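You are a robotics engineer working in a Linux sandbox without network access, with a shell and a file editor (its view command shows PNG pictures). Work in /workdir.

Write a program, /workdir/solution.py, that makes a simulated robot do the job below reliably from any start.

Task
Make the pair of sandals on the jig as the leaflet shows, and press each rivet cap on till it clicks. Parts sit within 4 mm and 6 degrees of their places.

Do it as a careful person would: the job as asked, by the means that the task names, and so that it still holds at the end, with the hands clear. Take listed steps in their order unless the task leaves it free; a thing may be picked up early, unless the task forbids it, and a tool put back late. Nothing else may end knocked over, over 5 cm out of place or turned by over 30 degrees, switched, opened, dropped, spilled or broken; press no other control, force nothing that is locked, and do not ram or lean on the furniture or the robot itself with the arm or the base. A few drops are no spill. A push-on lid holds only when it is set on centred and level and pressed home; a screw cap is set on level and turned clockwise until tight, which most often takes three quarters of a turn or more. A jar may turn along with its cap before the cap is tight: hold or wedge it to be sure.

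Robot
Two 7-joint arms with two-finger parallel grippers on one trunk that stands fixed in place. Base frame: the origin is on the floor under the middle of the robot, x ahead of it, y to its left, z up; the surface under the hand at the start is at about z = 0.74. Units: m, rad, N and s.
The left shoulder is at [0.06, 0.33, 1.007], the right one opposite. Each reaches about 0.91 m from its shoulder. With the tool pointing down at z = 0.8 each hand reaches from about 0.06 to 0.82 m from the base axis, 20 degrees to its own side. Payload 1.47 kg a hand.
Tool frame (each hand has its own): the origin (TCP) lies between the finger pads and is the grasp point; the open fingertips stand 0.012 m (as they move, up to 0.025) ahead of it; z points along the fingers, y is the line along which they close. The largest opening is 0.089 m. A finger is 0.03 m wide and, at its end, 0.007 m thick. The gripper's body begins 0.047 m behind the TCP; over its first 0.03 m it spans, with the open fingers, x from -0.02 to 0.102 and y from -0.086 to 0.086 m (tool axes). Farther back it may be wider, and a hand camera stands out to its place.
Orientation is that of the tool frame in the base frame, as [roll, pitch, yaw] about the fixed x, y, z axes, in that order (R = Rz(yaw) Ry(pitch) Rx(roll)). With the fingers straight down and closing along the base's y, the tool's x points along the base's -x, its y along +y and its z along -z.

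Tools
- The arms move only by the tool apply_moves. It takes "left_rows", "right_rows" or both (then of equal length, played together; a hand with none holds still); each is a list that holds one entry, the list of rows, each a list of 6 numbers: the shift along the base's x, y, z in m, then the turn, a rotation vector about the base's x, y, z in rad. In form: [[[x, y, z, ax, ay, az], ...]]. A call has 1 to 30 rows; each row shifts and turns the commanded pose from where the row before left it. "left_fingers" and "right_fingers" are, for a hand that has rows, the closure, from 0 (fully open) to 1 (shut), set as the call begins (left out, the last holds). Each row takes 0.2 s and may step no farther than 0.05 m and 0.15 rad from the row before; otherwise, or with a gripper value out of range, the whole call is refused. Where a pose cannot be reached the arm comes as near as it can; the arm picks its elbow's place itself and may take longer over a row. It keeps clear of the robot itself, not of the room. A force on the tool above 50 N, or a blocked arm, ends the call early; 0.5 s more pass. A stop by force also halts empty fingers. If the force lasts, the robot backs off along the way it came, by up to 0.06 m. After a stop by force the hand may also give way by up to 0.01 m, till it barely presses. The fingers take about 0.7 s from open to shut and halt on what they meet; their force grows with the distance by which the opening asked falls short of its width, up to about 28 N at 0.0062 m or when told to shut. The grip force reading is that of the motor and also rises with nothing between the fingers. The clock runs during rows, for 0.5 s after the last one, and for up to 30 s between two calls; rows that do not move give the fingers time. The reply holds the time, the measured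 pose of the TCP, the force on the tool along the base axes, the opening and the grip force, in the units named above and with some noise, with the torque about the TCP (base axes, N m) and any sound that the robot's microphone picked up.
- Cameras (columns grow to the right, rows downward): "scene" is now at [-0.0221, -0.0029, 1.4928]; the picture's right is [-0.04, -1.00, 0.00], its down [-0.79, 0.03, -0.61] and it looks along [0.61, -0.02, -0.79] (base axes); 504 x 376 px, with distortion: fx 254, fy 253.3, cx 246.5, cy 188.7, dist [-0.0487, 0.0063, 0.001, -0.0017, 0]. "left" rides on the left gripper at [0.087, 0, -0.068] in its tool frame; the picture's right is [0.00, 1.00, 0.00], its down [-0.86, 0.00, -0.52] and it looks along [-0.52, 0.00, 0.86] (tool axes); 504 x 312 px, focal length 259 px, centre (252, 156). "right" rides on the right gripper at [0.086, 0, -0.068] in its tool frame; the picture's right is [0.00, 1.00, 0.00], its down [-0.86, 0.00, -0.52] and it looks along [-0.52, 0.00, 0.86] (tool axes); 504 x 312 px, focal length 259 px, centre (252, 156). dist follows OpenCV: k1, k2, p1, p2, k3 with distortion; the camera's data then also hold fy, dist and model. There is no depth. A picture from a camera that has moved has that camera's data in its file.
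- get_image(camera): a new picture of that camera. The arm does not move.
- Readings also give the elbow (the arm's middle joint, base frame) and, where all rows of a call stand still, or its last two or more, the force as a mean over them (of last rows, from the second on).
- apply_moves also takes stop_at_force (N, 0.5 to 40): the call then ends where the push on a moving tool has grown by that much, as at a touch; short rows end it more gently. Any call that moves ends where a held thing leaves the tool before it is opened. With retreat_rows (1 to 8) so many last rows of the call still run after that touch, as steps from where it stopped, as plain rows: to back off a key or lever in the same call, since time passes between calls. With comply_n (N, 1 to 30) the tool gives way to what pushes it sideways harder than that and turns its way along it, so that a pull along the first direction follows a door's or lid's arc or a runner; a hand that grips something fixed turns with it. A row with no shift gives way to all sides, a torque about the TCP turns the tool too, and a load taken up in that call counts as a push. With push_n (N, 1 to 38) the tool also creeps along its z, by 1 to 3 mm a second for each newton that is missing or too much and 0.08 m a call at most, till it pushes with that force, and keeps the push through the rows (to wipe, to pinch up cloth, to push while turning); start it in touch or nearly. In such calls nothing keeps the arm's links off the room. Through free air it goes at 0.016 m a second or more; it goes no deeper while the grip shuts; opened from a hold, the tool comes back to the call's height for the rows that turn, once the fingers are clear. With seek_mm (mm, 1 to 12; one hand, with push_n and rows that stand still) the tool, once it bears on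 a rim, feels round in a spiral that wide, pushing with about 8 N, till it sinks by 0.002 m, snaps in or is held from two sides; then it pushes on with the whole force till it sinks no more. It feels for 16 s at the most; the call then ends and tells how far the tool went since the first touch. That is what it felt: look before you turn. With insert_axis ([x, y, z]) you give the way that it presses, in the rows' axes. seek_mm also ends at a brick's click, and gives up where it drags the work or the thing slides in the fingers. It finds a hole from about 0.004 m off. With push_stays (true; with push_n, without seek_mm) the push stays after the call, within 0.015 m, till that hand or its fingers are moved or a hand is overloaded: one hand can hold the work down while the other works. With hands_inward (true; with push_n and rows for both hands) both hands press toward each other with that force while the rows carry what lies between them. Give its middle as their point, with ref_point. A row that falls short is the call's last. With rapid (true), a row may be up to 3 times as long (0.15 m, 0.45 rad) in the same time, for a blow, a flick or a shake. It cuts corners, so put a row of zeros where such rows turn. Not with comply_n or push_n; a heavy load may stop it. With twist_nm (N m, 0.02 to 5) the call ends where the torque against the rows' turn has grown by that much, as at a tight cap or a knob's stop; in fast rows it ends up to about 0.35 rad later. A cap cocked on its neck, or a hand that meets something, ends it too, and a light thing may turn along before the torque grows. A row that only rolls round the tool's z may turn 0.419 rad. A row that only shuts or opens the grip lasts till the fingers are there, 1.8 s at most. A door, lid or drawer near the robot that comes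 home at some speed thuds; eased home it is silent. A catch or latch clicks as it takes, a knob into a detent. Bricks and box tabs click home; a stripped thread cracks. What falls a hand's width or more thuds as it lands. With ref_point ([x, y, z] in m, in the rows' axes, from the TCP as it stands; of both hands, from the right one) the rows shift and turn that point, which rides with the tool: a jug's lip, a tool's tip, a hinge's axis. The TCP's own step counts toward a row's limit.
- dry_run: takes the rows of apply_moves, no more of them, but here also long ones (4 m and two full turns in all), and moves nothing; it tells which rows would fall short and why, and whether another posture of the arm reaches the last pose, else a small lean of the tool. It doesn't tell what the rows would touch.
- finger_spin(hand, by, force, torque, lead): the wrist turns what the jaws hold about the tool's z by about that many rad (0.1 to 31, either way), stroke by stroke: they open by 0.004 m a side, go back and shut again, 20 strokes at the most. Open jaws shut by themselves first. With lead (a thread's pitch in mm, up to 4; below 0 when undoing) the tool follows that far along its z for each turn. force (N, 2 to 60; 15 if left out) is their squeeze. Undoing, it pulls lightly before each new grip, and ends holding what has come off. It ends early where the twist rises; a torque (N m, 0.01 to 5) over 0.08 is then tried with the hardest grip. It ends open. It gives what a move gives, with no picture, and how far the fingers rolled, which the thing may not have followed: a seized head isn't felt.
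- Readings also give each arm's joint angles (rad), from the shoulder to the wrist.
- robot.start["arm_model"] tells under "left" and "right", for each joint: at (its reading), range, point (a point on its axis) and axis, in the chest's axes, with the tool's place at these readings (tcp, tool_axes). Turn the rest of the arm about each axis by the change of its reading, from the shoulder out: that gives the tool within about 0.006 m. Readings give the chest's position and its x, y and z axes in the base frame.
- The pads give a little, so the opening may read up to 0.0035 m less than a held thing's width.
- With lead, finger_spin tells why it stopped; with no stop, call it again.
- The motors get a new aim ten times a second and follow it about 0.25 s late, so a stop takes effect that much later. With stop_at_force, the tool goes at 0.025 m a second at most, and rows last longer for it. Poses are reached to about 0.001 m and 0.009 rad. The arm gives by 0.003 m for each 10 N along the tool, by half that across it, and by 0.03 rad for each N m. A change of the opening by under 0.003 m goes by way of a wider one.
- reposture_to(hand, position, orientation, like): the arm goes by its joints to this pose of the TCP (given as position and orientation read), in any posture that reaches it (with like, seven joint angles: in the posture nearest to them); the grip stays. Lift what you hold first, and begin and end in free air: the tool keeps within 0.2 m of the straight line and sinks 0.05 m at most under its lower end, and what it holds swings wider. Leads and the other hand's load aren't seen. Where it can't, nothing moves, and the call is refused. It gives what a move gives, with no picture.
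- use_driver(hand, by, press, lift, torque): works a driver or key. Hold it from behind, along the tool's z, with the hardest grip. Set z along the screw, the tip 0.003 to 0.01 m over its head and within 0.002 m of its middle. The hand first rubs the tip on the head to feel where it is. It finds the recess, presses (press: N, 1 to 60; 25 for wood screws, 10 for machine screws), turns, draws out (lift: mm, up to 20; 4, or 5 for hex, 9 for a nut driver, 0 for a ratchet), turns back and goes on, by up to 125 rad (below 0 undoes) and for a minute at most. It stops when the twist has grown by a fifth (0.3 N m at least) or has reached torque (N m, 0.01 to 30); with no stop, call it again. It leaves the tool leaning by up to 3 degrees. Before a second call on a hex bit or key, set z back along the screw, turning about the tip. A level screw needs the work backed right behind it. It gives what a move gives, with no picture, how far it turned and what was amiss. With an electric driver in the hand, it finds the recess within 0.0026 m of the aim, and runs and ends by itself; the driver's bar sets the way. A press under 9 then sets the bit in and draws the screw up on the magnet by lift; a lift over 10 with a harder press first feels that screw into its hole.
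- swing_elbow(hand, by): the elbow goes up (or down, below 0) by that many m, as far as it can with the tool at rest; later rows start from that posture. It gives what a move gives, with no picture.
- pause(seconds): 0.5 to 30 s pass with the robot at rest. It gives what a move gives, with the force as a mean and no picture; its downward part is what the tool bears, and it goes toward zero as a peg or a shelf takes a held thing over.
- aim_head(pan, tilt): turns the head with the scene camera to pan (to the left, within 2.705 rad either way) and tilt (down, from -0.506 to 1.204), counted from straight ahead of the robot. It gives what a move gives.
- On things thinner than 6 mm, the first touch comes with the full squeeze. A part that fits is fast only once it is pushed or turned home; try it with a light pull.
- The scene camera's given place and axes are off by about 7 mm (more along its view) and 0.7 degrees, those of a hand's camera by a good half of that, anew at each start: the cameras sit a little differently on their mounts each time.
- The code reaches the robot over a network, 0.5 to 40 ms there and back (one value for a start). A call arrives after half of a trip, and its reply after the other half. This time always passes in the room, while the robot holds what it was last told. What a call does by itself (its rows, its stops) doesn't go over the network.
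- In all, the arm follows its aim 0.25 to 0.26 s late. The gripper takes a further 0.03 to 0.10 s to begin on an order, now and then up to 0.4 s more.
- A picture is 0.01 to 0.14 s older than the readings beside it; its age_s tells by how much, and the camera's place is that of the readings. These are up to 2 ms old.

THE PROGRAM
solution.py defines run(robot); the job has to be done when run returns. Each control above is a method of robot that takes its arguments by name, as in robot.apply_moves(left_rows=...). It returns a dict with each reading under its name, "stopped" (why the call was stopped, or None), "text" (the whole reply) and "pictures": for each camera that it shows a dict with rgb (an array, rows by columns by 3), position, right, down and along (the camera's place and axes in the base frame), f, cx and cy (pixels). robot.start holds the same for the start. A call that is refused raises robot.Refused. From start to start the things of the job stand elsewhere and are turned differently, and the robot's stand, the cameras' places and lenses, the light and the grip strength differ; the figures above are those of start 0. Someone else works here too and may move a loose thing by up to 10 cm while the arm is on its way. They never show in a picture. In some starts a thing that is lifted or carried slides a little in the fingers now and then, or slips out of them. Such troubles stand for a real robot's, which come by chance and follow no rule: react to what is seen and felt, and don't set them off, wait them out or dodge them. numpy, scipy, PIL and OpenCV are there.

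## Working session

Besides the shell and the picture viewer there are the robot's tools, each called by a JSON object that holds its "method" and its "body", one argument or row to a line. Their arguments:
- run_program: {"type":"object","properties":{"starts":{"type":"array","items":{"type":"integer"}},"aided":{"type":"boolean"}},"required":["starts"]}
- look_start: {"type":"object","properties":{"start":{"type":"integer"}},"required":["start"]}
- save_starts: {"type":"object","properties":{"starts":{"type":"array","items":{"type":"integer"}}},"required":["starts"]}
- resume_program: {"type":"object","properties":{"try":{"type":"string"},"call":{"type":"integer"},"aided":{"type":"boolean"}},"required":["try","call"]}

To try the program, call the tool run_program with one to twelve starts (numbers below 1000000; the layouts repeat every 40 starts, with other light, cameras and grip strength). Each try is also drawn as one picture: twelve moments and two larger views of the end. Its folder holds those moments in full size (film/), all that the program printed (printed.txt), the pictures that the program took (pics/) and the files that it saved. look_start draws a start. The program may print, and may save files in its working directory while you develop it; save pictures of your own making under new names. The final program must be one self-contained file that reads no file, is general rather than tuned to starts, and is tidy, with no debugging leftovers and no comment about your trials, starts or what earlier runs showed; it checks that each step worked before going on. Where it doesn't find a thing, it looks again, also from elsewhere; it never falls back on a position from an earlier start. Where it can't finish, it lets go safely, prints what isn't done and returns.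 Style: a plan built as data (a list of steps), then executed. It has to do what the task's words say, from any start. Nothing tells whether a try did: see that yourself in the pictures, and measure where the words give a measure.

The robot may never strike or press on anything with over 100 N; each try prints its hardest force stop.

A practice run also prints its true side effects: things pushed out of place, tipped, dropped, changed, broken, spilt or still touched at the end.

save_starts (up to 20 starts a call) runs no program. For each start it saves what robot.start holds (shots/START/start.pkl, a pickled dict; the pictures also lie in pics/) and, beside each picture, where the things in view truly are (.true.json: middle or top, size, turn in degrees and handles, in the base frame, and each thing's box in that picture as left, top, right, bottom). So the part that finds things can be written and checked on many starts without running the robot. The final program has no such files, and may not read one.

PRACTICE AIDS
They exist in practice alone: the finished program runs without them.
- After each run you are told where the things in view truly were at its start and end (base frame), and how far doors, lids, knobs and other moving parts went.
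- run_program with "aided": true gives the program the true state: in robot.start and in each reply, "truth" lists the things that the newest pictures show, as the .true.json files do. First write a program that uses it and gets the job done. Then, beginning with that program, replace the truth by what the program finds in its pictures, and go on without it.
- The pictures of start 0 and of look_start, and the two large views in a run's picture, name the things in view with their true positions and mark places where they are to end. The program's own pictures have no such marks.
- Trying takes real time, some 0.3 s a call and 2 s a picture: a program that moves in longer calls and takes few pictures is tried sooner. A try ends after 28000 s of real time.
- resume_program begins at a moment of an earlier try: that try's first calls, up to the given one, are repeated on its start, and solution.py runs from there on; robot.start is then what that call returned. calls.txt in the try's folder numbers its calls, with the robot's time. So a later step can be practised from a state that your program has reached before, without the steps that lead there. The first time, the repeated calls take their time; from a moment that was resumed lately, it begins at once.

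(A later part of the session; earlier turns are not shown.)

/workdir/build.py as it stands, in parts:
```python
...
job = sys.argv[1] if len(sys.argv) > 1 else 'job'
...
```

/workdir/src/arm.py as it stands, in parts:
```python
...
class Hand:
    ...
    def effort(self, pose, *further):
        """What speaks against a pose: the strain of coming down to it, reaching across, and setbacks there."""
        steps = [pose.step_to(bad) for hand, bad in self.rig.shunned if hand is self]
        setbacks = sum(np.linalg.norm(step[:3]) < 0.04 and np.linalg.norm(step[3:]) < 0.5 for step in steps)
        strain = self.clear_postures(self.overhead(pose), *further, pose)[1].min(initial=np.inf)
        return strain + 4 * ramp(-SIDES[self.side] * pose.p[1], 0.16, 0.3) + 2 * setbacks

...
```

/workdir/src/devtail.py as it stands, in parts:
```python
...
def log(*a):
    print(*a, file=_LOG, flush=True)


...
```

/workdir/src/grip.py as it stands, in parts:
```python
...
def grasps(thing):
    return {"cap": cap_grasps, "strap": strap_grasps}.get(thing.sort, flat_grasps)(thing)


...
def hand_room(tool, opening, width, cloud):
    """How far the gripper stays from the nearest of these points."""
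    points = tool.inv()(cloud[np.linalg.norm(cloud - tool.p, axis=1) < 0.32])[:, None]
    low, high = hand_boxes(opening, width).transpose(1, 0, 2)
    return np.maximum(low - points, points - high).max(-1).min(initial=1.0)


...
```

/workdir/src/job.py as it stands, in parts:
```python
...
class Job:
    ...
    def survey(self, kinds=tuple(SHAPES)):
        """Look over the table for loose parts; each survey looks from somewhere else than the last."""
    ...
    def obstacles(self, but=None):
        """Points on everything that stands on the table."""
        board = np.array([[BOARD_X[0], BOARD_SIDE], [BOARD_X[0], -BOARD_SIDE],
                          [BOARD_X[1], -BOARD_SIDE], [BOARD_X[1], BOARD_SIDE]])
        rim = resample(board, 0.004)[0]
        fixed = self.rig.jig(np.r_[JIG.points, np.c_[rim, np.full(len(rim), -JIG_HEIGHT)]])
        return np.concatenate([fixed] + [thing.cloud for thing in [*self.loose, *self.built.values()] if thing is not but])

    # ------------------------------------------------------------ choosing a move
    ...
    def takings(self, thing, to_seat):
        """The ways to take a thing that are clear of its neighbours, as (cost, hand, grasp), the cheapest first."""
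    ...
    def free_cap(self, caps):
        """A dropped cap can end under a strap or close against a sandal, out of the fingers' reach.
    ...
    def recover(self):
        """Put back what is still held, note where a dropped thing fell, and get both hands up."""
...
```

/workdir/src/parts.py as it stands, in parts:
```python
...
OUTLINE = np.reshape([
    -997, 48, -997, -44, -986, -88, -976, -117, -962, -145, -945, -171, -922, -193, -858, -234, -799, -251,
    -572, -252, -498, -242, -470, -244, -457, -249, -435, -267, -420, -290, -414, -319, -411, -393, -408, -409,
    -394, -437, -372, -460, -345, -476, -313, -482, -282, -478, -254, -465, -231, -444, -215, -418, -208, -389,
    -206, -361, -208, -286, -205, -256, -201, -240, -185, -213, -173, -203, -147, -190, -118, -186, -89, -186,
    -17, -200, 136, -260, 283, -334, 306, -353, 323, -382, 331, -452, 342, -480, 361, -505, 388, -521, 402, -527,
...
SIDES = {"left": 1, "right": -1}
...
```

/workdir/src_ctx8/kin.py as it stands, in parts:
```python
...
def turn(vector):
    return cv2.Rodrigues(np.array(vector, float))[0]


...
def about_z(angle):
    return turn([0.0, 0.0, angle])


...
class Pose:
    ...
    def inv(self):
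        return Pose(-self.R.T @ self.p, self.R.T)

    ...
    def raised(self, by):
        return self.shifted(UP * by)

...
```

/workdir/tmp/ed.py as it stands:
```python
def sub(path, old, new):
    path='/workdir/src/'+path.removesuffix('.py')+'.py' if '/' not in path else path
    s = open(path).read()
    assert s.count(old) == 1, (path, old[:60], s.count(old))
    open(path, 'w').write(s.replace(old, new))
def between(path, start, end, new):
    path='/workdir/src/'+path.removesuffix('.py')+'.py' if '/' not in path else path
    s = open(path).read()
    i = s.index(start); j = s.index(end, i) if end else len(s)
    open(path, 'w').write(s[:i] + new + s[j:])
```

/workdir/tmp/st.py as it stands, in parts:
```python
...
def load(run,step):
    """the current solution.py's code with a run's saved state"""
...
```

View /workdir/runs/038_start47/film.png

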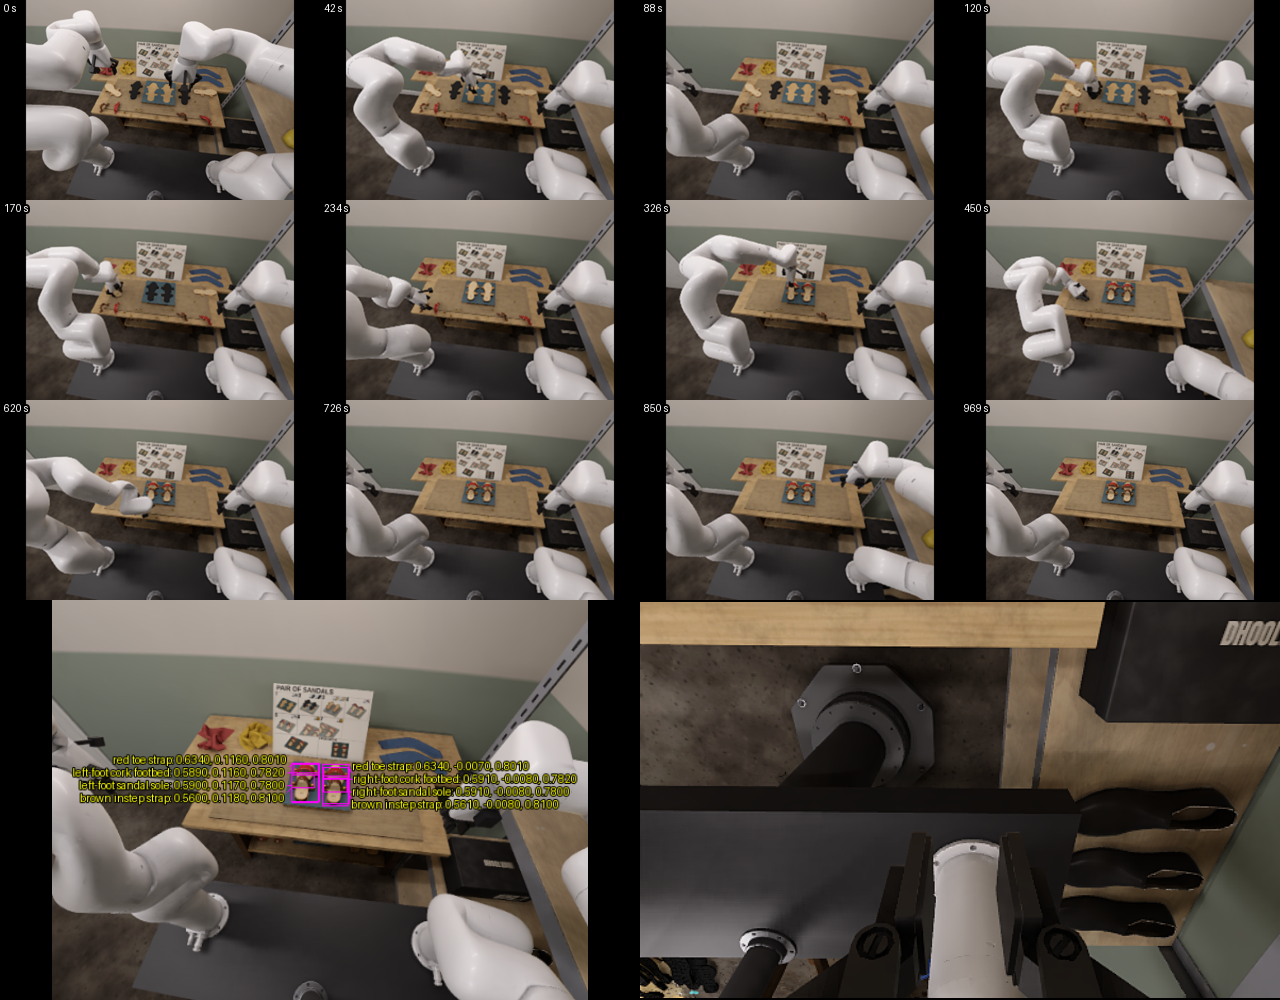

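```bash
cd /workdir && cat > tmp/pre.txt <<'E'
job.suspects=['left','right']; job.setbacks=0
job.survey(('cap',))
try:
    job.free_cap([c for c in job.loose if c.kind=='cap'])
except Trouble as e:
    log("TROUBLE in rescue", e); job.recover()
E
python3 build.py grip,job dev run=034_start47 step=19 "pre=$(cat tmp/pre.txt)"
```

```text
resume 034_start47 call 634
1993 lines
```

{"method": "resume_program", "body": {
  "try": "034_start47",
  "call": 634
}}

```text
start 47: the program ran to its end; ended at 967 s after 48 calls; force stops 0; side effects: none; picture: runs/039_start47/film.png
truly, at the start (base frame, m): left-foot sandal sole middle [0.6, 0.26, 0.764], turned -90.0 degrees; left-foot cork footbed middle [0.572, 0.45, 0.754], turned -33.0 degrees; red toe strap middle [0.407, 0.359, 0.76], turned -179.0 degrees; brown instep strap middle [0.394, 0.456, 0.769], turned -30.0 degrees; right-foot sandal sole middle [0.6, -0.15, 0.764], turned -90.0 degrees; right-foot cork footbed middle [0.651, -0.327, 0.754], turned -176.0 degrees; red toe strap middle [0.385, -0.301, 0.76], turned 54.0 degrees; brown instep strap middle [0.391, -0.133, 0.769], turned -120.0 degrees; rivet cap middle [0.381, -0.026, 0.745], turned -85.0 degrees; rivet cap middle [0.439, -0.058, 0.754], turned -7.0 degrees; rivet cap middle [0.358, 0.241, 0.745], turned -155.0 degrees; rivet cap middle [0.365, 0.051, 0.745], turned 104.0 degrees; rivet cap middle [0.407, 0.172, 0.754], turned 66.0 degrees; rivet cap middle [0.538, -0.233, 0.754], turned -23.0 degrees; rivet cap middle [0.375, 0.291, 0.745], turned 118.0 degrees; rivet cap middle [0.405, 0.208, 0.754], turned 127.0 degrees
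truly, at the end (base frame, m): left-foot sandal sole middle [0.59, 0.117, 0.78], turned -90.0 degrees; left-foot cork footbed middle [0.589, 0.116, 0.782], turned -91.0 degrees; red toe strap middle [0.634, 0.116, 0.801], turned 90.0 degrees; brown instep strap middle [0.56, 0.118, 0.81], turned -90.0 degrees; right-foot sandal sole middle [0.591, -0.008, 0.78], turned -90.0 degrees; right-foot cork footbed middle [0.591, -0.008, 0.782], turned -90.0 degrees; red toe strap middle [0.634, -0.007, 0.801], turned 91.0 degrees; brown instep strap middle [0.561, -0.008, 0.81], turned -90.0 degrees; rivet cap middle [0.56, 0.03, 0.796], turned -158.0 degrees; rivet cap middle [0.634, -0.051, 0.795], turned -11.0 degrees; rivet cap middle [0.56, -0.046, 0.795], turned -47.0 degrees; rivet cap middle [0.559, 0.079, 0.795], turned 106.0 degrees; rivet cap middle [0.56, 0.155, 0.795], turned 154.0 degrees; rivet cap middle [0.634, 0.035, 0.795], turned -1.0 degrees
Both sandals are made.
```

```bash
cd /workdir && ./L 039 | head -60; cat src/grip.py
```

```text
survey [('cap', 0.69, [0.602, 0.095, 0.79], 0)]
TROUBLE in rescue no hand can lift the sandal
   state 50 (at 50, call 655, cpu 5)
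== cap 4 of the right sandal (step 19, call 655, cpu 5)
      bore [-0. -0.  1.] [array([], dtype=float64), array([-0.49])]
   seen cap 0.87 [0.6028 0.0952 0.7899] tilt 0  None
      bore [-0. -0.  1.] [array([], dtype=float64), array([-0.48, -0.03])]
   seen cap 0.86 [0.6027 0.0954 0.7914] tilt 0 confirmed [0.98, 0.95]
move right cap seat [ 0.56  -0.053  0.819]
   held cap 1.0 [-0.1 -0.  -0.   0.   1.4 -0. ] [-7.2 -0.  25.8]
   held cap 1.0 [ 0.1 -0.   0.3  0.   0.3 -0. ] [-7.1 -0.1 26.1]
   jig [ 0.2 -0.1 -0.  -0.   0.   0.5] 0.98
   held cap 0.97 [ 0.  -0.  -0.1 -0.  -0.5  0. ] [-7.1 -0.1 26. ]
   jig [ 0.  -0.  -0.   0.   0.   0.3] 1.0
   inserted [-0.9  0. ] [ 0.  -0.4  1.3 -1.6 -1.9  1.4]
   pressed 0.2 ['snap']
== take the hands away (step 20, call 679, cpu 9)
END [] 966.9 cpu 10
from arm import *

# ---------------------------------------------------------------- ways to hold a part

HEEL_X, HEEL_WIDTH = -0.064, 0.0508
TAB_WIDTH = 0.0208
TIPPING_LEAN = 1.22


class Grasp:
    """A tool pose on a part, the part's width between the fingers, and what speaks against it.

    use tells what the grasp is good for: to "fit" the part, to "tip" it over, or only to "shift" it.
    """

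    def __init__(self, part, tip, axes, width, cost=0.0, use="fit", play=None):
        self.tool = part @ Pose(np.array(tip) - axes[:, 2] * tip_depth(width), axes)
        self.hold = self.tool.inv() @ part
        self.width, self.cost, self.use = width, cost, use
        self.opening = min(width + (play or (0.012 if width < 0.02 else 0.016)), FULL_OPENING)


def flat_grasps(thing):
    """Across the heel, where the sides are parallel; only to shift it, also across the waist or by a tab there."""
    low = POCKET_DEPTH + 0.0015 if thing.sort == "sole" else 0.002  # a sole sinks into its pocket
    sign = SIDES[thing.kind.split()[0]]
    leans = ((0, low, "fit"), (0.12, low, "fit"), (-0.12, low, "fit"), (0.28, low, "fit"), (0.5, 0.002, "shift"))
    by_heel = [Grasp(thing.pose, [HEEL_X - 0.015 * max(lean * np.cos(yaw), 0), 0, corner + FINGER_HALF * np.sin(abs(lean))],
                     attitude(yaw, lean), HEEL_WIDTH, cost + 10 * abs(lean), use)
               for yaw, cost in ((np.pi, 0.0), (0.0, 0.8)) for lean, corner, use in leans]
    by_waist = [Grasp(thing.pose, [0.002, sign * 0.0035, 0.002], attitude(yaw), 0.061, 2.0, "shift") for yaw in (0, np.pi)]
    by_tabs = [Grasp(thing.pose, [-0.031, sign * y, 0.002], attitude(yaw), TAB_WIDTH, cost, "shift")
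               for y, cost in ((-0.044, 4.0), (0.0505, 7.0)) for yaw in (np.pi / 2, -np.pi / 2)]
    for corner, yaw in ((-0.04, -np.pi / 2), (-0.037, np.pi / 2)):
        axes = attitude(sign * yaw, 0.7)
        by_tabs.append(Grasp(thing.pose, [-0.031, sign * corner, 0.002] + FINGER_HALF * axes[:, 0], axes, TAB_WIDTH, 6.5, "shift"))
    return by_heel + by_waist + by_tabs


def strap_grasps(thing):
    """Across the band at its crown; across its legs to shift it, or to tip up one that lies on its side."""
    span, height, width = STRAPS[thing.kind.split()[0]][:3]
    if is_upright(thing):
        by_crown = [Grasp(thing.pose, [0, 0, height - 0.012], attitude(yaw, lean), width, 5 * abs(lean))
                    for yaw in (np.pi / 2, -np.pi / 2) for lean in (0, 0.2, -0.2, 0.45)]
        by_legs = [Grasp(thing.pose, [0, 0, 0.0045 + 0.009 * abs(lean)], attitude(yaw, lean), 2 * span - 0.001,
                         2 + 3 * abs(lean), "shift") for yaw in (0, np.pi) for lean in (0, 0.3, -0.3, 0.6, -0.5)]
        return by_crown + by_legs
    part = thing.pose if thing.pose.R[2, 0] > 0 else thing.pose @ Pose(R=about_z(np.pi))
    by_legs = [Grasp(part, [rise - width / 2 + FINGER_HALF * np.sin(lean), 0, 0.004 + FINGER_HALF * np.cos(lean)],
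                     attitude(0, np.pi / 2 - lean), 2 * span, 100 * rise + 2 * (0.3 - lean), "tip")
               for rise in (0.003, 0.007, 0.011) for lean in (0.3, 0.18)]
    lying = turn([0, np.pi / 2, 0])
    leaning = [Grasp(part, [0.002 - width / 2 + FINGER_HALF * np.sin(abs(slant)), 0,
                            0.004 + FINGER_HALF * np.cos(slant) + (width / 2 + 0.007) * np.tan(max(slant, 0))],
                     lying @ attitude(yaw, slant * np.cos(yaw)), 2 * span - 0.001, 4 + 3 * abs(slant), "shift")
               for slant, yaw in ((0.5, 0.0), (0.5, np.pi), (0.8, 0.0), (-0.5, np.pi), (-0.8, np.pi))]
    sag = (height - 0.0062) * (1 - np.sqrt(1 - (FINGER_HALF / (span - 0.0027)) ** 2))
    by_crown = [Grasp(part, [0.003 - width / 2, 0, height - (0.0027 + sag) / 2], lying @ attitude(yaw), 0.0027 + sag, 8.0, "shift")
                for yaw in (np.pi / 2, -np.pi / 2)]
    return by_legs + leaning + by_crown


def cap_grasps(thing):
    """Near the fingers' edge, since a post stands close to its strap; nearer still for tipping or shifting a cap."""
    width, yaws, centre = 2 * CAP_RADIUS, np.radians(np.arange(0, 360, 22.5)), thing.pose.p
    if is_upright(thing):
        part = Pose(centre)
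        best = [Grasp(Pose(centre, about_z(yaw)), [inset - FINGER_HALF, 0, 0.0033 - CAP_WALL / 2], DOWN, width, cost)
                for yaw in yaws for inset, cost in ((0.007, 0.0), (0.0045, 0.7))]
    elif thing.pose.tilt > 2.4:
        part = Pose(centre, DOWN)
        best = [Grasp(Pose(centre, about_z(yaw) @ DOWN), [FINGER_HALF - 0.005, 0, cap_lift(thing) - 0.0017],
                      np.eye(3), width, use="tip") for yaw in yaws]
    else:
        dome = unit(thing.pose.R[:, 2] * [1, 1, 0])
        part = Pose(centre, np.c_[UP, np.cross(dome, UP), dome])
        best = [Grasp(part, [0.002 - CAP_RADIUS, 0, FINGER_HALF - 0.004], attitude(0, np.pi / 2), width, cost, "tip", play)
                for play, cost in ((0.012, 0.0), (0.007, 1.0))]
    for yaw, (inset, lean, cost) in product(yaws, ((0.006, 0, 8.0), (0.003, 0, 9.0), (0.003, 0.25, 8.5), (0.003, 0.5, 8.7))):
        corner = centre + about_z(yaw) @ [inset, 0, 0.0018 - cap_lift(thing)]
        axes = attitude(yaw, lean)
        best.append(Grasp(part, part.inv()(corner + FINGER_HALF * axes[:, 0]), part.R.T @ axes, 0.012, cost, "shift"))
    return best


def grasps(thing):
    return {"cap": cap_grasps, "strap": strap_grasps}.get(thing.sort, flat_grasps)(thing)


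def hand_boxes(opening, width):
    """Boxes round the gripper, in tool axes, while it closes from an opening to a width."""
    tip, half = tip_depth(width), opening / 2
    return np.array([[[-FINGER_HALF, -half - 0.007, tip - 0.02], [FINGER_HALF, half + 0.007, tip]],
                     [[-0.016, -half - 0.012, tip - 0.05], [0.016, half + 0.012, tip - 0.017]],
                     [[-0.02, -half - 0.04, -0.05], [0.02, half + 0.04, tip - 0.042]],
                     [[-0.02, -0.086, -0.077], [0.102, 0.086, -0.047]],
                     [[-0.042, -0.045, -0.3], [0.045, 0.045, -0.077]]])


def hand_room(tool, opening, width, cloud):
    """How far the gripper stays from the nearest of these points."""
    points = tool.inv()(cloud[np.linalg.norm(cloud - tool.p, axis=1) < 0.32])[:, None]
    low, high = hand_boxes(opening, width).transpose(1, 0, 2)
    return np.maximum(low - points, points - high).max(-1).min(initial=1.0)


def bore_contrast(view, pose):
    """How much darker the middle of a cap's end is than the ring round it; None unless that end is seen."""
    if unit(view.eye.p - pose.p) @ -pose.R[:, 2] < 0.4:
        return None
    light = [view.sample(view.rgb, view.project(pose(np.c_[circle([0, 0], radius), np.full(24, -0.004)]))) @ LUMA
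             for radius in (0.65 * CAP_BORE, 1.5 * CAP_BORE)]
    return float(np.percentile(np.log((light[1] + 10) / (light[0] + 10)), 35))


def with_open_end_found(cap, views):
    """The cap's pose turned so that its z points away from the end that shows a bore."""
    poses = [cap.pose, cap.pose @ Pose(R=DOWN)]
    contrasts = [[value for value in (bore_contrast(view, pose) for view in views) if value is not None]
                 for pose in poses]
    log("      bore", np.round(cap.pose.R[:, 2], 2), [np.round(c, 2) for c in contrasts])
    evidence = [np.mean(values) if values else 0.08 for values in contrasts]
    return Thing(cap.kind, poses[int(np.argmax(evidence))], cap.score)
```

```bash
cd /workdir && cat tmp/st.py && cat > tmp/q.py <<'E'
from st import *
m,job=load('039_start47',50)
np=m.np
sole=job.built['left sole','left',None]
cloud=job.obstacles(sole)
for g in m.grasps(sole):
    if g.use=='fit':
        print(np.round(g.tool.p,3), round(g.tool.yaw,2), round(g.cost,1), 'room %.4f'%m.hand_room(g.tool,g.opening,g.width,cloud), {k[0]:round(m.hand_room(g.tool,g.opening,g.width,t.cloud),4) for k,t in job.built.items() if k[1]=='left' and k[0]!='cap'}, [round(h.effort(g.tool),1) for h in job.hands.values()])
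print(len(job.takings(sole,True)))
jig=job.rig.jig
Pose=m.Pose
def toe_down(tool, grasp, angle):
    toe = tool @ grasp.hold @ Pose([m.OUTLINE[:, 0].max(), 0, 0])
    return (toe @ Pose(R=m.turn([0, angle, 0])) @ toe.inv() @ tool).raised(0.012)
for c,hand,grasp in job.takings(sole,True)[:6]:
    sign=m.SIDES[hand.side]
    tools = [jig @ Pose([-0.04, sign * 0.265, -m.JIG_HEIGHT], m.about_z(-sign * yaw)) @ grasp.hold.inv() for yaw in np.radians(np.arange(0, 181, 45))]
    print(hand.side, round(c,1), [(round(hand.effort(t),1), round(hand.effort(toe_down(t,grasp,m.POURING)),1)) for t in tools])
E
python3 tmp/q.py
```

```text
import sys,pickle,glob,os,io,types,builtins,time,re
import numpy as np
from scipy.spatial.transform import Rotation
def load(run,step):
    """the current solution.py's code with a run's saved state"""
    d=glob.glob('/workdir/runs/'+run+'*')[0]
    os.makedirs('/workdir/tmp/w',exist_ok=True); os.chdir('/workdir/tmp/w')
    m=types.ModuleType('sol'); sys.modules['sol']=m
    exec(compile(open('/workdir/solution.py').read(),'/workdir/solution.py','exec'),m.__dict__)
    m.log=lambda *a:None
    job=m._restore(open(d+f'/state{step:02d}.pkl','rb').read(),types.SimpleNamespace(start=None))
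    m._patch(job)
    if job.rig.readings is None:
        L=open(d+'/log.txt').read(); pre=L[:L.index(f'(step {step},')]
        ns=re.findall(r'pic v(\d+)',pre)
        rd=job.rig.readings=dict(pickle.load(open(d+f'/v{ns[-1] if ns else "000"}.pkl','rb'))[1])
        for s,h in job.hands.items():
            q=np.array(re.findall(rf' {s[0]} n\d+ p.* q\[([^]]*)\]',pre)[-1].split(),float)
            put(job,h,h.aim,q,True)
    return m,job
def put(job,h,pose,q,snap=False):
    m=sys.modules['sol']
    for _ in range(12):
        pts,ax,p,R=h.chain.forward(q[None]); e=np.r_[pose.p-p[0],0.3*m.turn_of(pose.R@R[0].T)]
        J=np.concatenate([np.cross(ax[0],p[0]-pts[0]),0.3*ax[0]],1)
        q=q+J@np.linalg.solve(J.T@J+1e-4*np.eye(6),e)
    rd=job.rig.readings; rd[h.side+'_joint angles']=q; rd[h.side+'_position']=pose.p+h.bias
    rd[h.side+'_orientation']=Rotation.from_matrix(pose.R).as_euler('xyz'); rd['stopped']=None
class Pic(Exception): pass
def fake(m,job,say=print):
    """moves are only pretended; the first picture ends it"""
    def call(control,**a):
        h=job.hands[a.get('hand') or ('left' if 'left_rows' in a else 'right')]
        if control=='reposture_to':
            put(job,h,m.Pose(a['position'],Rotation.from_euler('xyz',a['orientation']).as_matrix()),np.array(a['like']))
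            say('repos',h.side,np.round(a['position'],3),np.round(a['orientation'],2),np.round(a['like'],1))
        else:
            for r in a[h.side+'_rows'][0]: put(job,h,h.pose.nudged(np.array(r)),h.joints)
        return job.rig.readings
    def pic(c): raise Pic()
    job.rig.call,job.rig.picture=call,pic
[0.526 0.117 0.793] -0.0 0.0 room -0.0065 {'left sole': np.float64(-0.006), 'left footbed': np.float64(-0.0065), 'red strap': np.float64(0.0255), 'brown strap': np.float64(0.0029)} [np.float64(0.0), np.float64(0.0)]
[0.524 0.117 0.795] -0.0 1.2 room -0.0062 {'left sole': np.float64(-0.005), 'left footbed': np.float64(-0.0062), 'red strap': np.float64(0.0391), 'brown strap': np.float64(0.0073)} [np.float64(0.0), np.float64(0.0)]
[0.527 0.117 0.795] -0.0 1.2 room -0.0062 {'left sole': np.float64(-0.0052), 'left footbed': np.float64(-0.0062), 'red strap': np.float64(0.0133), 'brown strap': np.float64(-0.0027)} [np.float64(0.0), np.float64(0.0)]
[0.52  0.117 0.796] -0.0 2.8 room -0.0085 {'left sole': np.float64(-0.0041), 'left footbed': np.float64(-0.0085), 'red strap': np.float64(0.0575), 'brown strap': np.float64(0.0104)} [np.float64(0.0), np.float64(0.0)]
[0.526 0.117 0.793] 3.14 0.8 room -0.0065 {'left sole': np.float64(-0.006), 'left footbed': np.float64(-0.0065), 'red strap': np.float64(0.0556), 'brown strap': np.float64(0.0029)} [np.float64(0.1), np.float64(0.0)]
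[0.527 0.117 0.795] 3.14 2.0 room -0.0062 {'left sole': np.float64(-0.0052), 'left footbed': np.float64(-0.0062), 'red strap': np.float64(0.0488), 'brown strap': np.float64(-0.0027)} [np.float64(0.1), np.float64(0.0)]
[0.524 0.117 0.795] 3.14 2.0 room -0.0062 {'left sole': np.float64(-0.005), 'left footbed': np.float64(-0.0062), 'red strap': np.float64(0.0691), 'brown strap': np.float64(0.0073)} [np.float64(0.0), np.float64(0.0)]
[0.528 0.117 0.796] 3.14 3.6 room -0.0097 {'left sole': np.float64(-0.0048), 'left footbed': np.float64(-0.0081), 'red strap': np.float64(0.0421), 'brown strap': np.float64(-0.0097)} [np.float64(0.2), np.float64(0.0)]
0
```

```bash
cd /workdir && cat > tmp/e.py <<'E'
from ed import *
sub('job','''        """Points on everything that stands on the table."""
''','''        """Points on everything that stands on the table, but for one thing; a sole's footbed goes with it."""
''')
sub('job','''        return np.concatenate([fixed] + [thing.cloud for thing in [*self.loose, *self.built.values()] if thing is not but])
''','''        skipped = [but] + [self.built.get((f"{side} footbed", side, None))
                           for (_, side, _), part in self.built.items() if part is but]
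        things = [thing for thing in [*self.loose, *self.built.values()] if thing not in skipped]
        return np.concatenate([fixed] + [thing.cloud for thing in things])
''')
E
python3 tmp/e.py && python3 build.py grip,job dev run=034_start47 step=19 "pre=$(cat tmp/pre.txt)" && python3 tmp/q.py
```

```text
resume 034_start47 call 634
1996 lines
[0.526 0.117 0.793] -0.0 0.0 room 0.0015 {'left sole': np.float64(-0.006), 'left footbed': np.float64(-0.0065), 'red strap': np.float64(0.0255), 'brown strap': np.float64(0.0029)} [np.float64(0.0), np.float64(0.0)]
[0.524 0.117 0.795] -0.0 1.2 room 0.0014 {'left sole': np.float64(-0.005), 'left footbed': np.float64(-0.0062), 'red strap': np.float64(0.0391), 'brown strap': np.float64(0.0073)} [np.float64(0.0), np.float64(0.0)]
[0.527 0.117 0.795] -0.0 1.2 room -0.0027 {'left sole': np.float64(-0.0052), 'left footbed': np.float64(-0.0062), 'red strap': np.float64(0.0133), 'brown strap': np.float64(-0.0027)} [np.float64(0.0), np.float64(0.0)]
[0.52  0.117 0.796] -0.0 2.8 room 0.0016 {'left sole': np.float64(-0.0041), 'left footbed': np.float64(-0.0085), 'red strap': np.float64(0.0575), 'brown strap': np.float64(0.0104)} [np.float64(0.0), np.float64(0.0)]
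[0.526 0.117 0.793] 3.14 0.8 room 0.0015 {'left sole': np.float64(-0.006), 'left footbed': np.float64(-0.0065), 'red strap': np.float64(0.0556), 'brown strap': np.float64(0.0029)} [np.float64(0.1), np.float64(0.0)]
[0.527 0.117 0.795] 3.14 2.0 room -0.0027 {'left sole': np.float64(-0.0052), 'left footbed': np.float64(-0.0062), 'red strap': np.float64(0.0488), 'brown strap': np.float64(-0.0027)} [np.float64(0.1), np.float64(0.0)]
[0.524 0.117 0.795] 3.14 2.0 room 0.0014 {'left sole': np.float64(-0.005), 'left footbed': np.float64(-0.0062), 'red strap': np.float64(0.0691), 'brown strap': np.float64(0.0073)} [np.float64(0.0), np.float64(0.0)]
[0.528 0.117 0.796] 3.14 3.6 room -0.0097 {'left sole': np.float64(-0.0048), 'left footbed': np.float64(-0.0081), 'red strap': np.float64(0.0421), 'brown strap': np.float64(-0.0097)} [np.float64(0.2), np.float64(0.0)]
10
left 2.9 [(np.float64(0.0), np.float64(inf)), (np.float64(0.0), np.float64(inf)), (np.float64(0.0), np.float64(0.1)), (np.float64(0.0), np.float64(0.2)), (np.float64(0.8), np.float64(1.8))]
right 2.9 [(np.float64(0.1), np.float64(inf)), (np.float64(0.2), np.float64(inf)), (np.float64(0.1), np.float64(0.1)), (np.float64(0.0), np.float64(0.2)), (np.float64(0.9), np.float64(0.7))]
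left 3.7 [(np.float64(2.4), np.float64(inf)), (np.float64(0.0), np.float64(inf)), (np.float64(0.0), np.float64(0.1)), (np.float64(0.0), np.float64(0.2)), (np.float64(0.0), np.float64(1.8))]
right 3.7 [(np.float64(0.9), np.float64(inf)), (np.float64(0.2), np.float64(inf)), (np.float64(0.1), np.float64(0.1)), (np.float64(0.0), np.float64(0.2)), (np.float64(0.0), np.float64(0.7))]
left 4.1 [(np.float64(0.0), np.float64(inf)), (np.float64(0.0), np.float64(inf)), (np.float64(0.0), np.float64(0.1)), (np.float64(0.0), np.float64(0.2)), (np.float64(0.8), np.float64(1.2))]
right 4.1 [(np.float64(0.2), np.float64(inf)), (np.float64(0.2), np.float64(inf)), (np.float64(0.1), np.float64(0.1)), (np.float64(0.0), np.float64(0.1)), (np.float64(0.9), np.float64(0.7))]
```

{"method": "resume_program", "body": {
  "try": "034_start47",
  "call": 634
}}

```text
start 47: the program ran to its end; ended at 1145 s after 179 calls; force stops 0; side effects: none; picture: runs/040_start47/film.png
truly, at the start (base frame, m): left-foot sandal sole middle [0.6, 0.26, 0.764], turned -90.0 degrees; left-foot cork footbed middle [0.572, 0.45, 0.754], turned -33.0 degrees; red toe strap middle [0.407, 0.359, 0.76], turned -179.0 degrees; brown instep strap middle [0.394, 0.456, 0.769], turned -30.0 degrees; right-foot sandal sole middle [0.6, -0.15, 0.764], turned -90.0 degrees; right-foot cork footbed middle [0.651, -0.327, 0.754], turned -176.0 degrees; red toe strap middle [0.385, -0.301, 0.76], turned 54.0 degrees; brown instep strap middle [0.391, -0.133, 0.769], turned -120.0 degrees; rivet cap middle [0.381, -0.026, 0.745], turned -85.0 degrees; rivet cap middle [0.439, -0.058, 0.754], turned -7.0 degrees; rivet cap middle [0.358, 0.241, 0.745], turned -155.0 degrees; rivet cap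 middle [0.365, 0.051, 0.745], turned 104.0 degrees; rivet cap middle [0.407, 0.172, 0.754], turned 66.0 degrees; rivet cap middle [0.538, -0.233, 0.754], turned -23.0 degrees; rivet cap middle [0.375, 0.291, 0.745], turned 118.0 degrees; rivet cap middle [0.405, 0.208, 0.754], turned 127.0 degrees
truly, at the end (base frame, m): left-foot sandal sole middle [0.59, 0.114, 0.783], turned -92.0 degrees; left-foot cork footbed middle [0.59, 0.114, 0.785], turned -92.0 degrees; red toe strap middle [0.634, 0.114, 0.805], turned 88.0 degrees; brown instep strap middle [0.56, 0.118, 0.813], turned -92.0 degrees; right-foot sandal sole middle [0.591, -0.008, 0.78], turned -90.0 degrees; right-foot cork footbed middle [0.591, -0.008, 0.782], turned -90.0 degrees; red toe strap middle [0.634, -0.007, 0.801], turned 91.0 degrees; brown instep strap middle [0.561, -0.008, 0.81], turned -90.0 degrees; rivet cap middle [0.634, -0.05, 0.795], turned -11.0 degrees; rivet cap middle [0.56, -0.046, 0.795], turned -12.0 degrees
cap 4 of the right sandal: the cap is no longer where it was
Both sandals are made.
```

```bash
cd /workdir && ./L 040 | head -80; grep '^   t' runs/040_start47/log.txt | sed -n 14,60p | cut -c1-170
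```

```text
survey [('cap', 0.69, [0.602, 0.096, 0.791], 0)]
   held left sole 0.13 [-0.1  0.1  1.3  1.7  0.6 -2.1] [63.9  0.1 29.9]
   held left sole 0.14 [-0.3  0.5  1.3  2.1 27.2 -0.3] [63.7  0.5 30. ]
   jig [-0.1 -0.2  0.  -0.   0.   0.2] 0.75
   held left sole 0.1 [-0.2  0.   0.7 -2.9 21.2  2.8] [63.8  0.  29.4]
   jig [-0.1 -0.4 -0.  -0.   0.  -0.1] 0.84
   inserted [0. 0.] [ 0.9  0.5  4.2 -1.8 -1.6 -0.5]
   held left sole 0.11 [  0.7   0.1  -0.3  -0.6 -28.    5.1] [64.7  0.1 28.4]
   jig [-0.1 -0.3 -0.  -0.   0.   0.1] 0.96
   inserted [0. 0.] [-0.6  0.5  4.8 -3.8 -2.5 -4.7]
   held left sole 0.13 [  0.9   0.1  -0.8  -2.9 -22.9   7.5] [64.9  0.1 27.8]
   jig [-0.2 -0.1  0.  -0.   0.   0.1] 0.77
   inserted [-1.3  0. ] [-0.6  0.6  3.8 10.4  3.4  0.3]
   held left sole 0.11 [  0.4   0.2  -0.4 -10.1  -1.5   8.1] [64.4  0.2 28.3]
   jig [-0.1 -0.2 -0.  -0.   0.   0.1] 0.91
   inserted [1.3 0. ] [ 1.2  0.7  4.7 -3.8 -5.6  0.2]
   held left sole 0.11 [  0.5   0.2  -0.3 -11.1  -2.8   8.3] [64.5  0.2 28.3]
   jig [-0.1 -0.4 -0.  -0.   0.   0.1] 0.79
   inserted [0.  1.2] [ 0.4 -1.2  4.8 -5.8 -2.5  0.3]
   held left sole 0.13 [  0.7   0.2  -0.4  -5.2 -35.6  10.7] [64.7  0.2 28.2]
   jig [ 0.1 -0.8 -0.  -0.  -0.   0.6] 0.87
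   inserted [ 0.  -1.2] [-0.5  0.8  3.5  4.4  8.4 -0.3]
   held left sole 0.11 [  0.7   0.2  -0.6  -7.3 -33.9  10.3] [64.7  0.2 28.1]
   jig [-0.  -0.6 -0.  -0.  -0.   0.2] 0.82
   inserted [-2.4  0. ] [-2.9 -0.   4.6 -1.8 -5.6  2.2]
   held left sole 0.11 [  0.7   0.2  -0.6  -5.3 -40.8   9.8] [64.7  0.2 28.1]
   jig [ 0.1 -0.5 -0.  -0.  -0.   0.4] 0.84
   held left sole 0.11 [  0.7   0.2  -0.7  -8.4 -24.9  11.6] [64.7  0.2 28. ]
   jig [-0.  -0.6 -0.  -0.  -0.   0.4] 0.79
   inserted [2.4 0. ] [ 2.3  0.5  4.7 -1.8 -0.6  2. ]
TROUBLE in rescue the left sole does not go onto its seat
   state 50 (at 50, call 714, cpu 8)
== cap 4 of the right sandal (step 19, call 720, cpu 8)
TROUBLE the cap is no longer where it was
   state 51 (at 51, call 725, cpu 10)
survey [('left sole', 1.0, [0.59, 0.117, 0.784], 0), ('cap', 0.68, [0.547, 0.189, 0.755], 0)]
      bore [ 0.36  0.93 -0.  ] [array([], dtype=float64), array([], dtype=float64)]
   seen cap 0.83 [0.5475 0.1886 0.7553] tilt 90  None
      bore [ 0.36  0.93 -0.  ] [array([], dtype=float64), array([-0.08])]
   seen cap 0.87 [0.5475 0.1886 0.7553] tilt 90 confirmed [0.98, 0.99]
move left cap aside [0.551 0.268 0.776]
   held cap 0.94 [-0.4  0.  -1.7  0.  -0.6 -0. ] [-12.9   0.   19.2]
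   held cap 1.0 [-0.2  0.1  0.2  0.  -1.3 -0. ] [-13.1   0.2  19.4]
      bore [-0.05  1.    0.02] [array([], dtype=float64), array([], dtype=float64)]
   seen cap 0.83 [0.5494 0.2534 0.7553] tilt 88  None
      bore [-0.02  1.    0.02] [array([], dtype=float64), array([-0.05])]
   seen cap 0.87 [0.5496 0.2533 0.7553] tilt 88 confirmed [0.93, 1.0]
move left cap aside [0.558 0.269 0.772]
   held cap 1.0 [-0.1  0.   0.5  0.  -1.1 -0. ] [-11.2   0.   20.8]
   held cap 1.0 [-0.1  0.   0.2 -0.  -1.4  0. ] [-11.3   0.   21.1]
      bore [ 0.01 -0.    1.  ] [array([], dtype=float64), array([-0.38])]
   seen cap 0.88 [0.5521 0.2584 0.7528] tilt 0  None
      bore [ 0.01 -0.01  1.  ] [array([], dtype=float64), array([-0.37, -0.18])]
   seen cap 0.9 [0.5523 0.2587 0.7528] tilt 0 confirmed [0.99, 0.99]
move left cap seat [ 0.56  -0.053  0.819]
   held cap 1.0 [-0.4  0.  -0.7 -0.   2.9  0. ] [-8.3  0.  23.2]
   held cap 0.98 [ 0.1  0.  -0.  -0.  -1.3  0. ] [-8.2  0.1 23.2]
   jig [-0.1 -0.5 -0.   0.   0.   0. ] 1.0
   held cap 0.91 [ 0.1  0.  -0.1 -0.  -1.6 -0. ] [-8.1  0.1 23. ]
   jig [ 0.3 -0.4 -0.   0.   0.   0.3] 1.0
   inserted [-0.9  0. ] [ 0.8  0.1  1.1 -2.3  1.1 -4. ]
   pressed -2.1 ['snap']
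== take the hands away (step 20, call 810, cpu 38)
END [] 1145.1 cpu 39
   t920.7 repos r n0 p[0.481  0.0056 1.0042] w0.0888 f[-0.4  0.1  0.4] q[ 0.6  0.1  0.2  1.8 -0.2  1.1  1.2]   
   t922.4 apply r n2 p[0.4808 0.0066 1.0041] w0.0888 f[ 0.9 -0.4 -0.1] q[ 0.6  0.1  0.2  1.8 -0.2  1.1  1.2] {'right_fingers': 0.0}  
   t926.3 repos r n0 p[ 0.2998 -0.3143  1.0088] w0.0888 f[-0.7  0.  -0.1] q[-0.2 -0.9  0.2  2.6  0.2  1.4 -0.1]   
   t927.2 apply r n2 p[ 0.3002 -0.314   1.0091] w0.0888 f[ 0.6 -0.6 -0.7] q[-0.2 -0.9  0.2  2.6  0.2  1.4 -0.1]   
   t930.3 repos l n0 p[0.5268 0.1186 0.8834] w0.0881 f[ 0.5  0.2 -0.2] q[0.4 0.2 0.  2.  0.  0.9 0.4]   
   t932.2 apply l n3 p[0.5287 0.1169 0.8326] w0.0664 f[-0.6  0.5  0.3] q[0.4 0.3 0.  2.  0.  0.8 0.4] {'left_fingers': 0.249}  
   t933.1 apply l n2 p[0.5265 0.1179 0.8345] w0.0664 f[-0.2 -0.4  0.7] q[0.4 0.3 0.  2.  0.  0.8 0.4] {'left_fingers': 0.249}  
   t934.0 apply l n2 p[0.525  0.1176 0.8248] w0.0664 f[-0.1 -0.5 -0.6] q[ 0.4  0.3  0.   2.1 -0.   0.8  0.4]   
   t936.2 apply l n8 p[0.5245 0.1172 0.7933] w0.0664 f[-0.1 -0.8 -0.5] q[ 0.4  0.4  0.   2.1 -0.   0.7  0.4] {'stop_at_force': 6}  
   t937.1 apply l n2 p[0.5259 0.1173 0.7934] w0.0664 f[-0.8  0.  -0.3] q[0.4 0.4 0.  2.1 0.  0.7 0.4] {'stop_at_force': 6}  
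   t938.7 apply l n4 p[0.5264 0.1184 0.7937] w0.0525 f[1.3 2.3 3.2] q[ 0.4  0.4  0.   2.1 -0.   0.7  0.4] {'left_fingers': 1.0}  
   t939.8 apply l n3 p[0.5252 0.1185 0.8111] w0.0525 f[-0.2  0.2 -1.4] q[0.4 0.4 0.  2.1 0.  0.7 0.4]   
   t944.8 apply l n20 p[0.5519 0.3854 0.8181] w0.0525 f[-0.6  0.5 -1.3] q[-0.1  0.3 -0.   2.1  0.   0.7 -1.7]   
   t950.1 apply l n24 p[0.5509 0.264  0.9221] w0.0525 f[ 0.4  0.3 -2.4] q[ 0.7  0.6 -0.2  1.7 -0.8  1.6 -0.8]   
   t952.6 apply l n10 p[0.5514 0.3873 0.8194] w0.0525 f[-0.4 -0.2 -2.4] q[-0.1  0.3 -0.1  2.1  0.   0.7 -1.7]   
   t957.1 apply l n19 p[0.5271 0.1179 0.8764] w0.0525 f[-0.7 -1.1 -2.5] q[0.4 0.2 0.  2.  0.  0.9 0.4]   
   t959.1 apply l n6 p[0.5288 0.1169 0.8029] w0.0525 f[-0.3  0.2  0.1] q[ 0.4  0.4  0.   2.1 -0.   0.7  0.4]   
   t960.4 apply l n3 p[0.5278 0.1171 0.8017] w0.0525 f[ 0.3 -0.3 -1. ] q[ 0.4  0.4  0.   2.1 -0.   0.7  0.4]   
   t961.3 apply l n2 p[0.5265 0.1177 0.8005] w0.0525 f[ 0.3  0.1 -0.7] q[ 0.4  0.4  0.   2.1 -0.   0.7  0.4]   
   t962.5 apply l n7 p[0.5274 0.1177 0.7977] w0.0525 f[-0.2  1.2 -0.6] q[ 0.4  0.4  0.   2.1 -0.   0.7  0.4] {'stop_at_force': 4} stopped in row 4 (left hand): the force 
   t963.3 apply l n1 p[0.527  0.1164 0.8013] w0.0525 f[-0.1  0.2 -1.7] q[ 0.4  0.4  0.   2.1 -0.   0.7  0.4]   
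   t964.7 apply l n3 p[0.526  0.1164 0.8015] w0.0525 f[ 0.   0.3 -0.6] q[ 0.4  0.4  0.   2.1 -0.   0.7  0.4]   
   t965.6 apply l n2 p[0.526  0.1173 0.7999] w0.0521 f[-0.8 -0.7 -0.7] q[ 0.4  0.4  0.   2.1 -0.   0.7  0.4]   
   t966.9 apply l n7 p[0.5258 0.1181 0.7983] w0.0521 f[-0.2 -0.8  0.2] q[ 0.4  0.4  0.   2.1 -0.   0.7  0.4] {'stop_at_force': 4} stopped in row 4 (left hand): the force 
   t967.6 apply l n1 p[0.5253 0.1184 0.8023] w0.0521 f[-0.7  0.1 -2.1] q[ 0.4  0.4  0.   2.1 -0.   0.7  0.4]   
   t969.0 apply l n3 p[0.5249 0.1178 0.8014] w0.0521 f[-1.9  1.3 -1.2] q[ 0.4  0.4  0.   2.1 -0.   0.7  0.4]   
   t969.9 apply l n2 p[0.5262 0.1163 0.8   ] w0.0521 f[ 1.1  0.2 -1.1] q[ 0.4  0.4  0.   2.1 -0.   0.7  0.4]   
   t971.7 apply l n7 p[0.5258 0.1177 0.7976] w0.0521 f[ 0.2 -0.5 -1.9] q[ 0.4  0.4  0.   2.1 -0.   0.7  0.4] {'stop_at_force': 4} stopped in row 6 (left hand): the force 
   t972.4 apply l n1 p[0.5256 0.1161 0.8027] w0.0521 f[ 0.5  0.1 -1. ] q[ 0.4  0.4  0.   2.1 -0.   0.7  0.4]   
   t973.9 apply l n3 p[0.5276 0.116  0.8009] w0.0521 f[ 0.1 -0.3 -1.5] q[ 0.4  0.4  0.   2.1 -0.   0.7  0.4]   
   t974.8 apply l n2 p[0.5272 0.1184 0.7995] w0.0521 f[ 0.2  0.2 -2. ] q[ 0.4  0.4  0.   2.1 -0.   0.7  0.4]   
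   t976.1 apply l n6 p[0.5276 0.118  0.798 ] w0.0521 f[-0.8 -1.   0.1] q[ 0.4  0.4  0.   2.1 -0.   0.7  0.4] {'stop_at_force': 4} stopped in row 4 (left hand): the force 
   t976.8 apply l n1 p[0.5271 0.1181 0.8016] w0.0521 f[ 0.2 -0.1 -1.5] q[ 0.4  0.4  0.   2.1 -0.   0.7  0.4]   
   t978.1 apply l n3 p[0.5253 0.1167 0.8012] w0.0521 f[-0.2  0.4 -1.6] q[ 0.4  0.4  0.   2.1 -0.   0.7  0.4]   
   t979.1 apply l n2 p[0.5256 0.1162 0.7995] w0.0521 f[-0.5  0.5 -0.8] q[ 0.4  0.4  0.   2.1 -0.   0.7  0.4]   
   t980.3 apply l n6 p[0.5269 0.1161 0.7983] w0.0521 f[-0.1  0.1 -0.5] q[ 0.4  0.4  0.   2.1 -0.   0.7  0.4] {'stop_at_force': 4} stopped in row 3 (left hand): the force 
   t981.0 apply l n1 p[0.5276 0.117  0.8028] w0.0521 f[ 0.3 -0.1 -1.1] q[ 0.4  0.4  0.   2.1 -0.   0.7  0.4]   
   t982.5 apply l n3 p[0.5274 0.117  0.8012] w0.0521 f[ 0.5 -0.3 -0.3] q[ 0.4  0.4  0.   2.1 -0.   0.7  0.4]   
   t983.4 apply l n2 p[0.5267 0.1174 0.7995] w0.0521 f[ 0.   0.5 -0.6] q[ 0.4  0.4  0.   2.1 -0.   0.7  0.4]   
   t984.8 apply l n6 p[0.5263 0.1174 0.7976] w0.0521 f[ 0.1  0.3 -0.4] q[ 0.4  0.4  0.   2.1 -0.   0.7  0.4] {'stop_at_force': 4} stopped in row 4 (left hand): the force 
   t985.5 apply l n1 p[0.5266 0.1175 0.8035] w0.0521 f[-0.5  0.8 -1.2] q[ 0.4  0.4  0.   2.1 -0.   0.7  0.4]   
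   t986.8 apply l n3 p[0.5268 0.1167 0.802 ] w0.0521 f[ 1.   0.4 -1.6] q[ 0.4  0.4  0.   2.1 -0.   0.7  0.4]   
   t987.8 apply l n2 p[0.5239 0.1169 0.8001] w0.0521 f[ 1.4  0.  -1.2] q[ 0.4  0.4  0.   2.1 -0.   0.7  0.4]   
   t989.2 apply l n7 p[0.5235 0.1168 0.7979] w0.0521 f[ 0.5 -0.2 -0.5] q[ 0.4  0.4  0.   2.1 -0.   0.7  0.4] {'stop_at_force': 4} stopped in row 4 (left hand): the force 
   t989.9 apply l n1 p[0.5238 0.1174 0.8031] w0.0521 f[ 0.1 -0.1 -1.8] q[ 0.4  0.4  0.   2.1 -0.   0.7  0.4]   
   t991.3 apply l n3 p[0.5269 0.1175 0.8026] w0.0521 f[ 0.5 -0.2 -1.1] q[ 0.4  0.4  0.   2.1 -0.   0.7  0.4]   
   t992.6 apply l n3 p[0.5273 0.1172 0.8016] w0.0521 f[ 0.  -0.7 -0.6] q[ 0.4  0.4  0.   2.1 -0.   0.7  0.4]   
```

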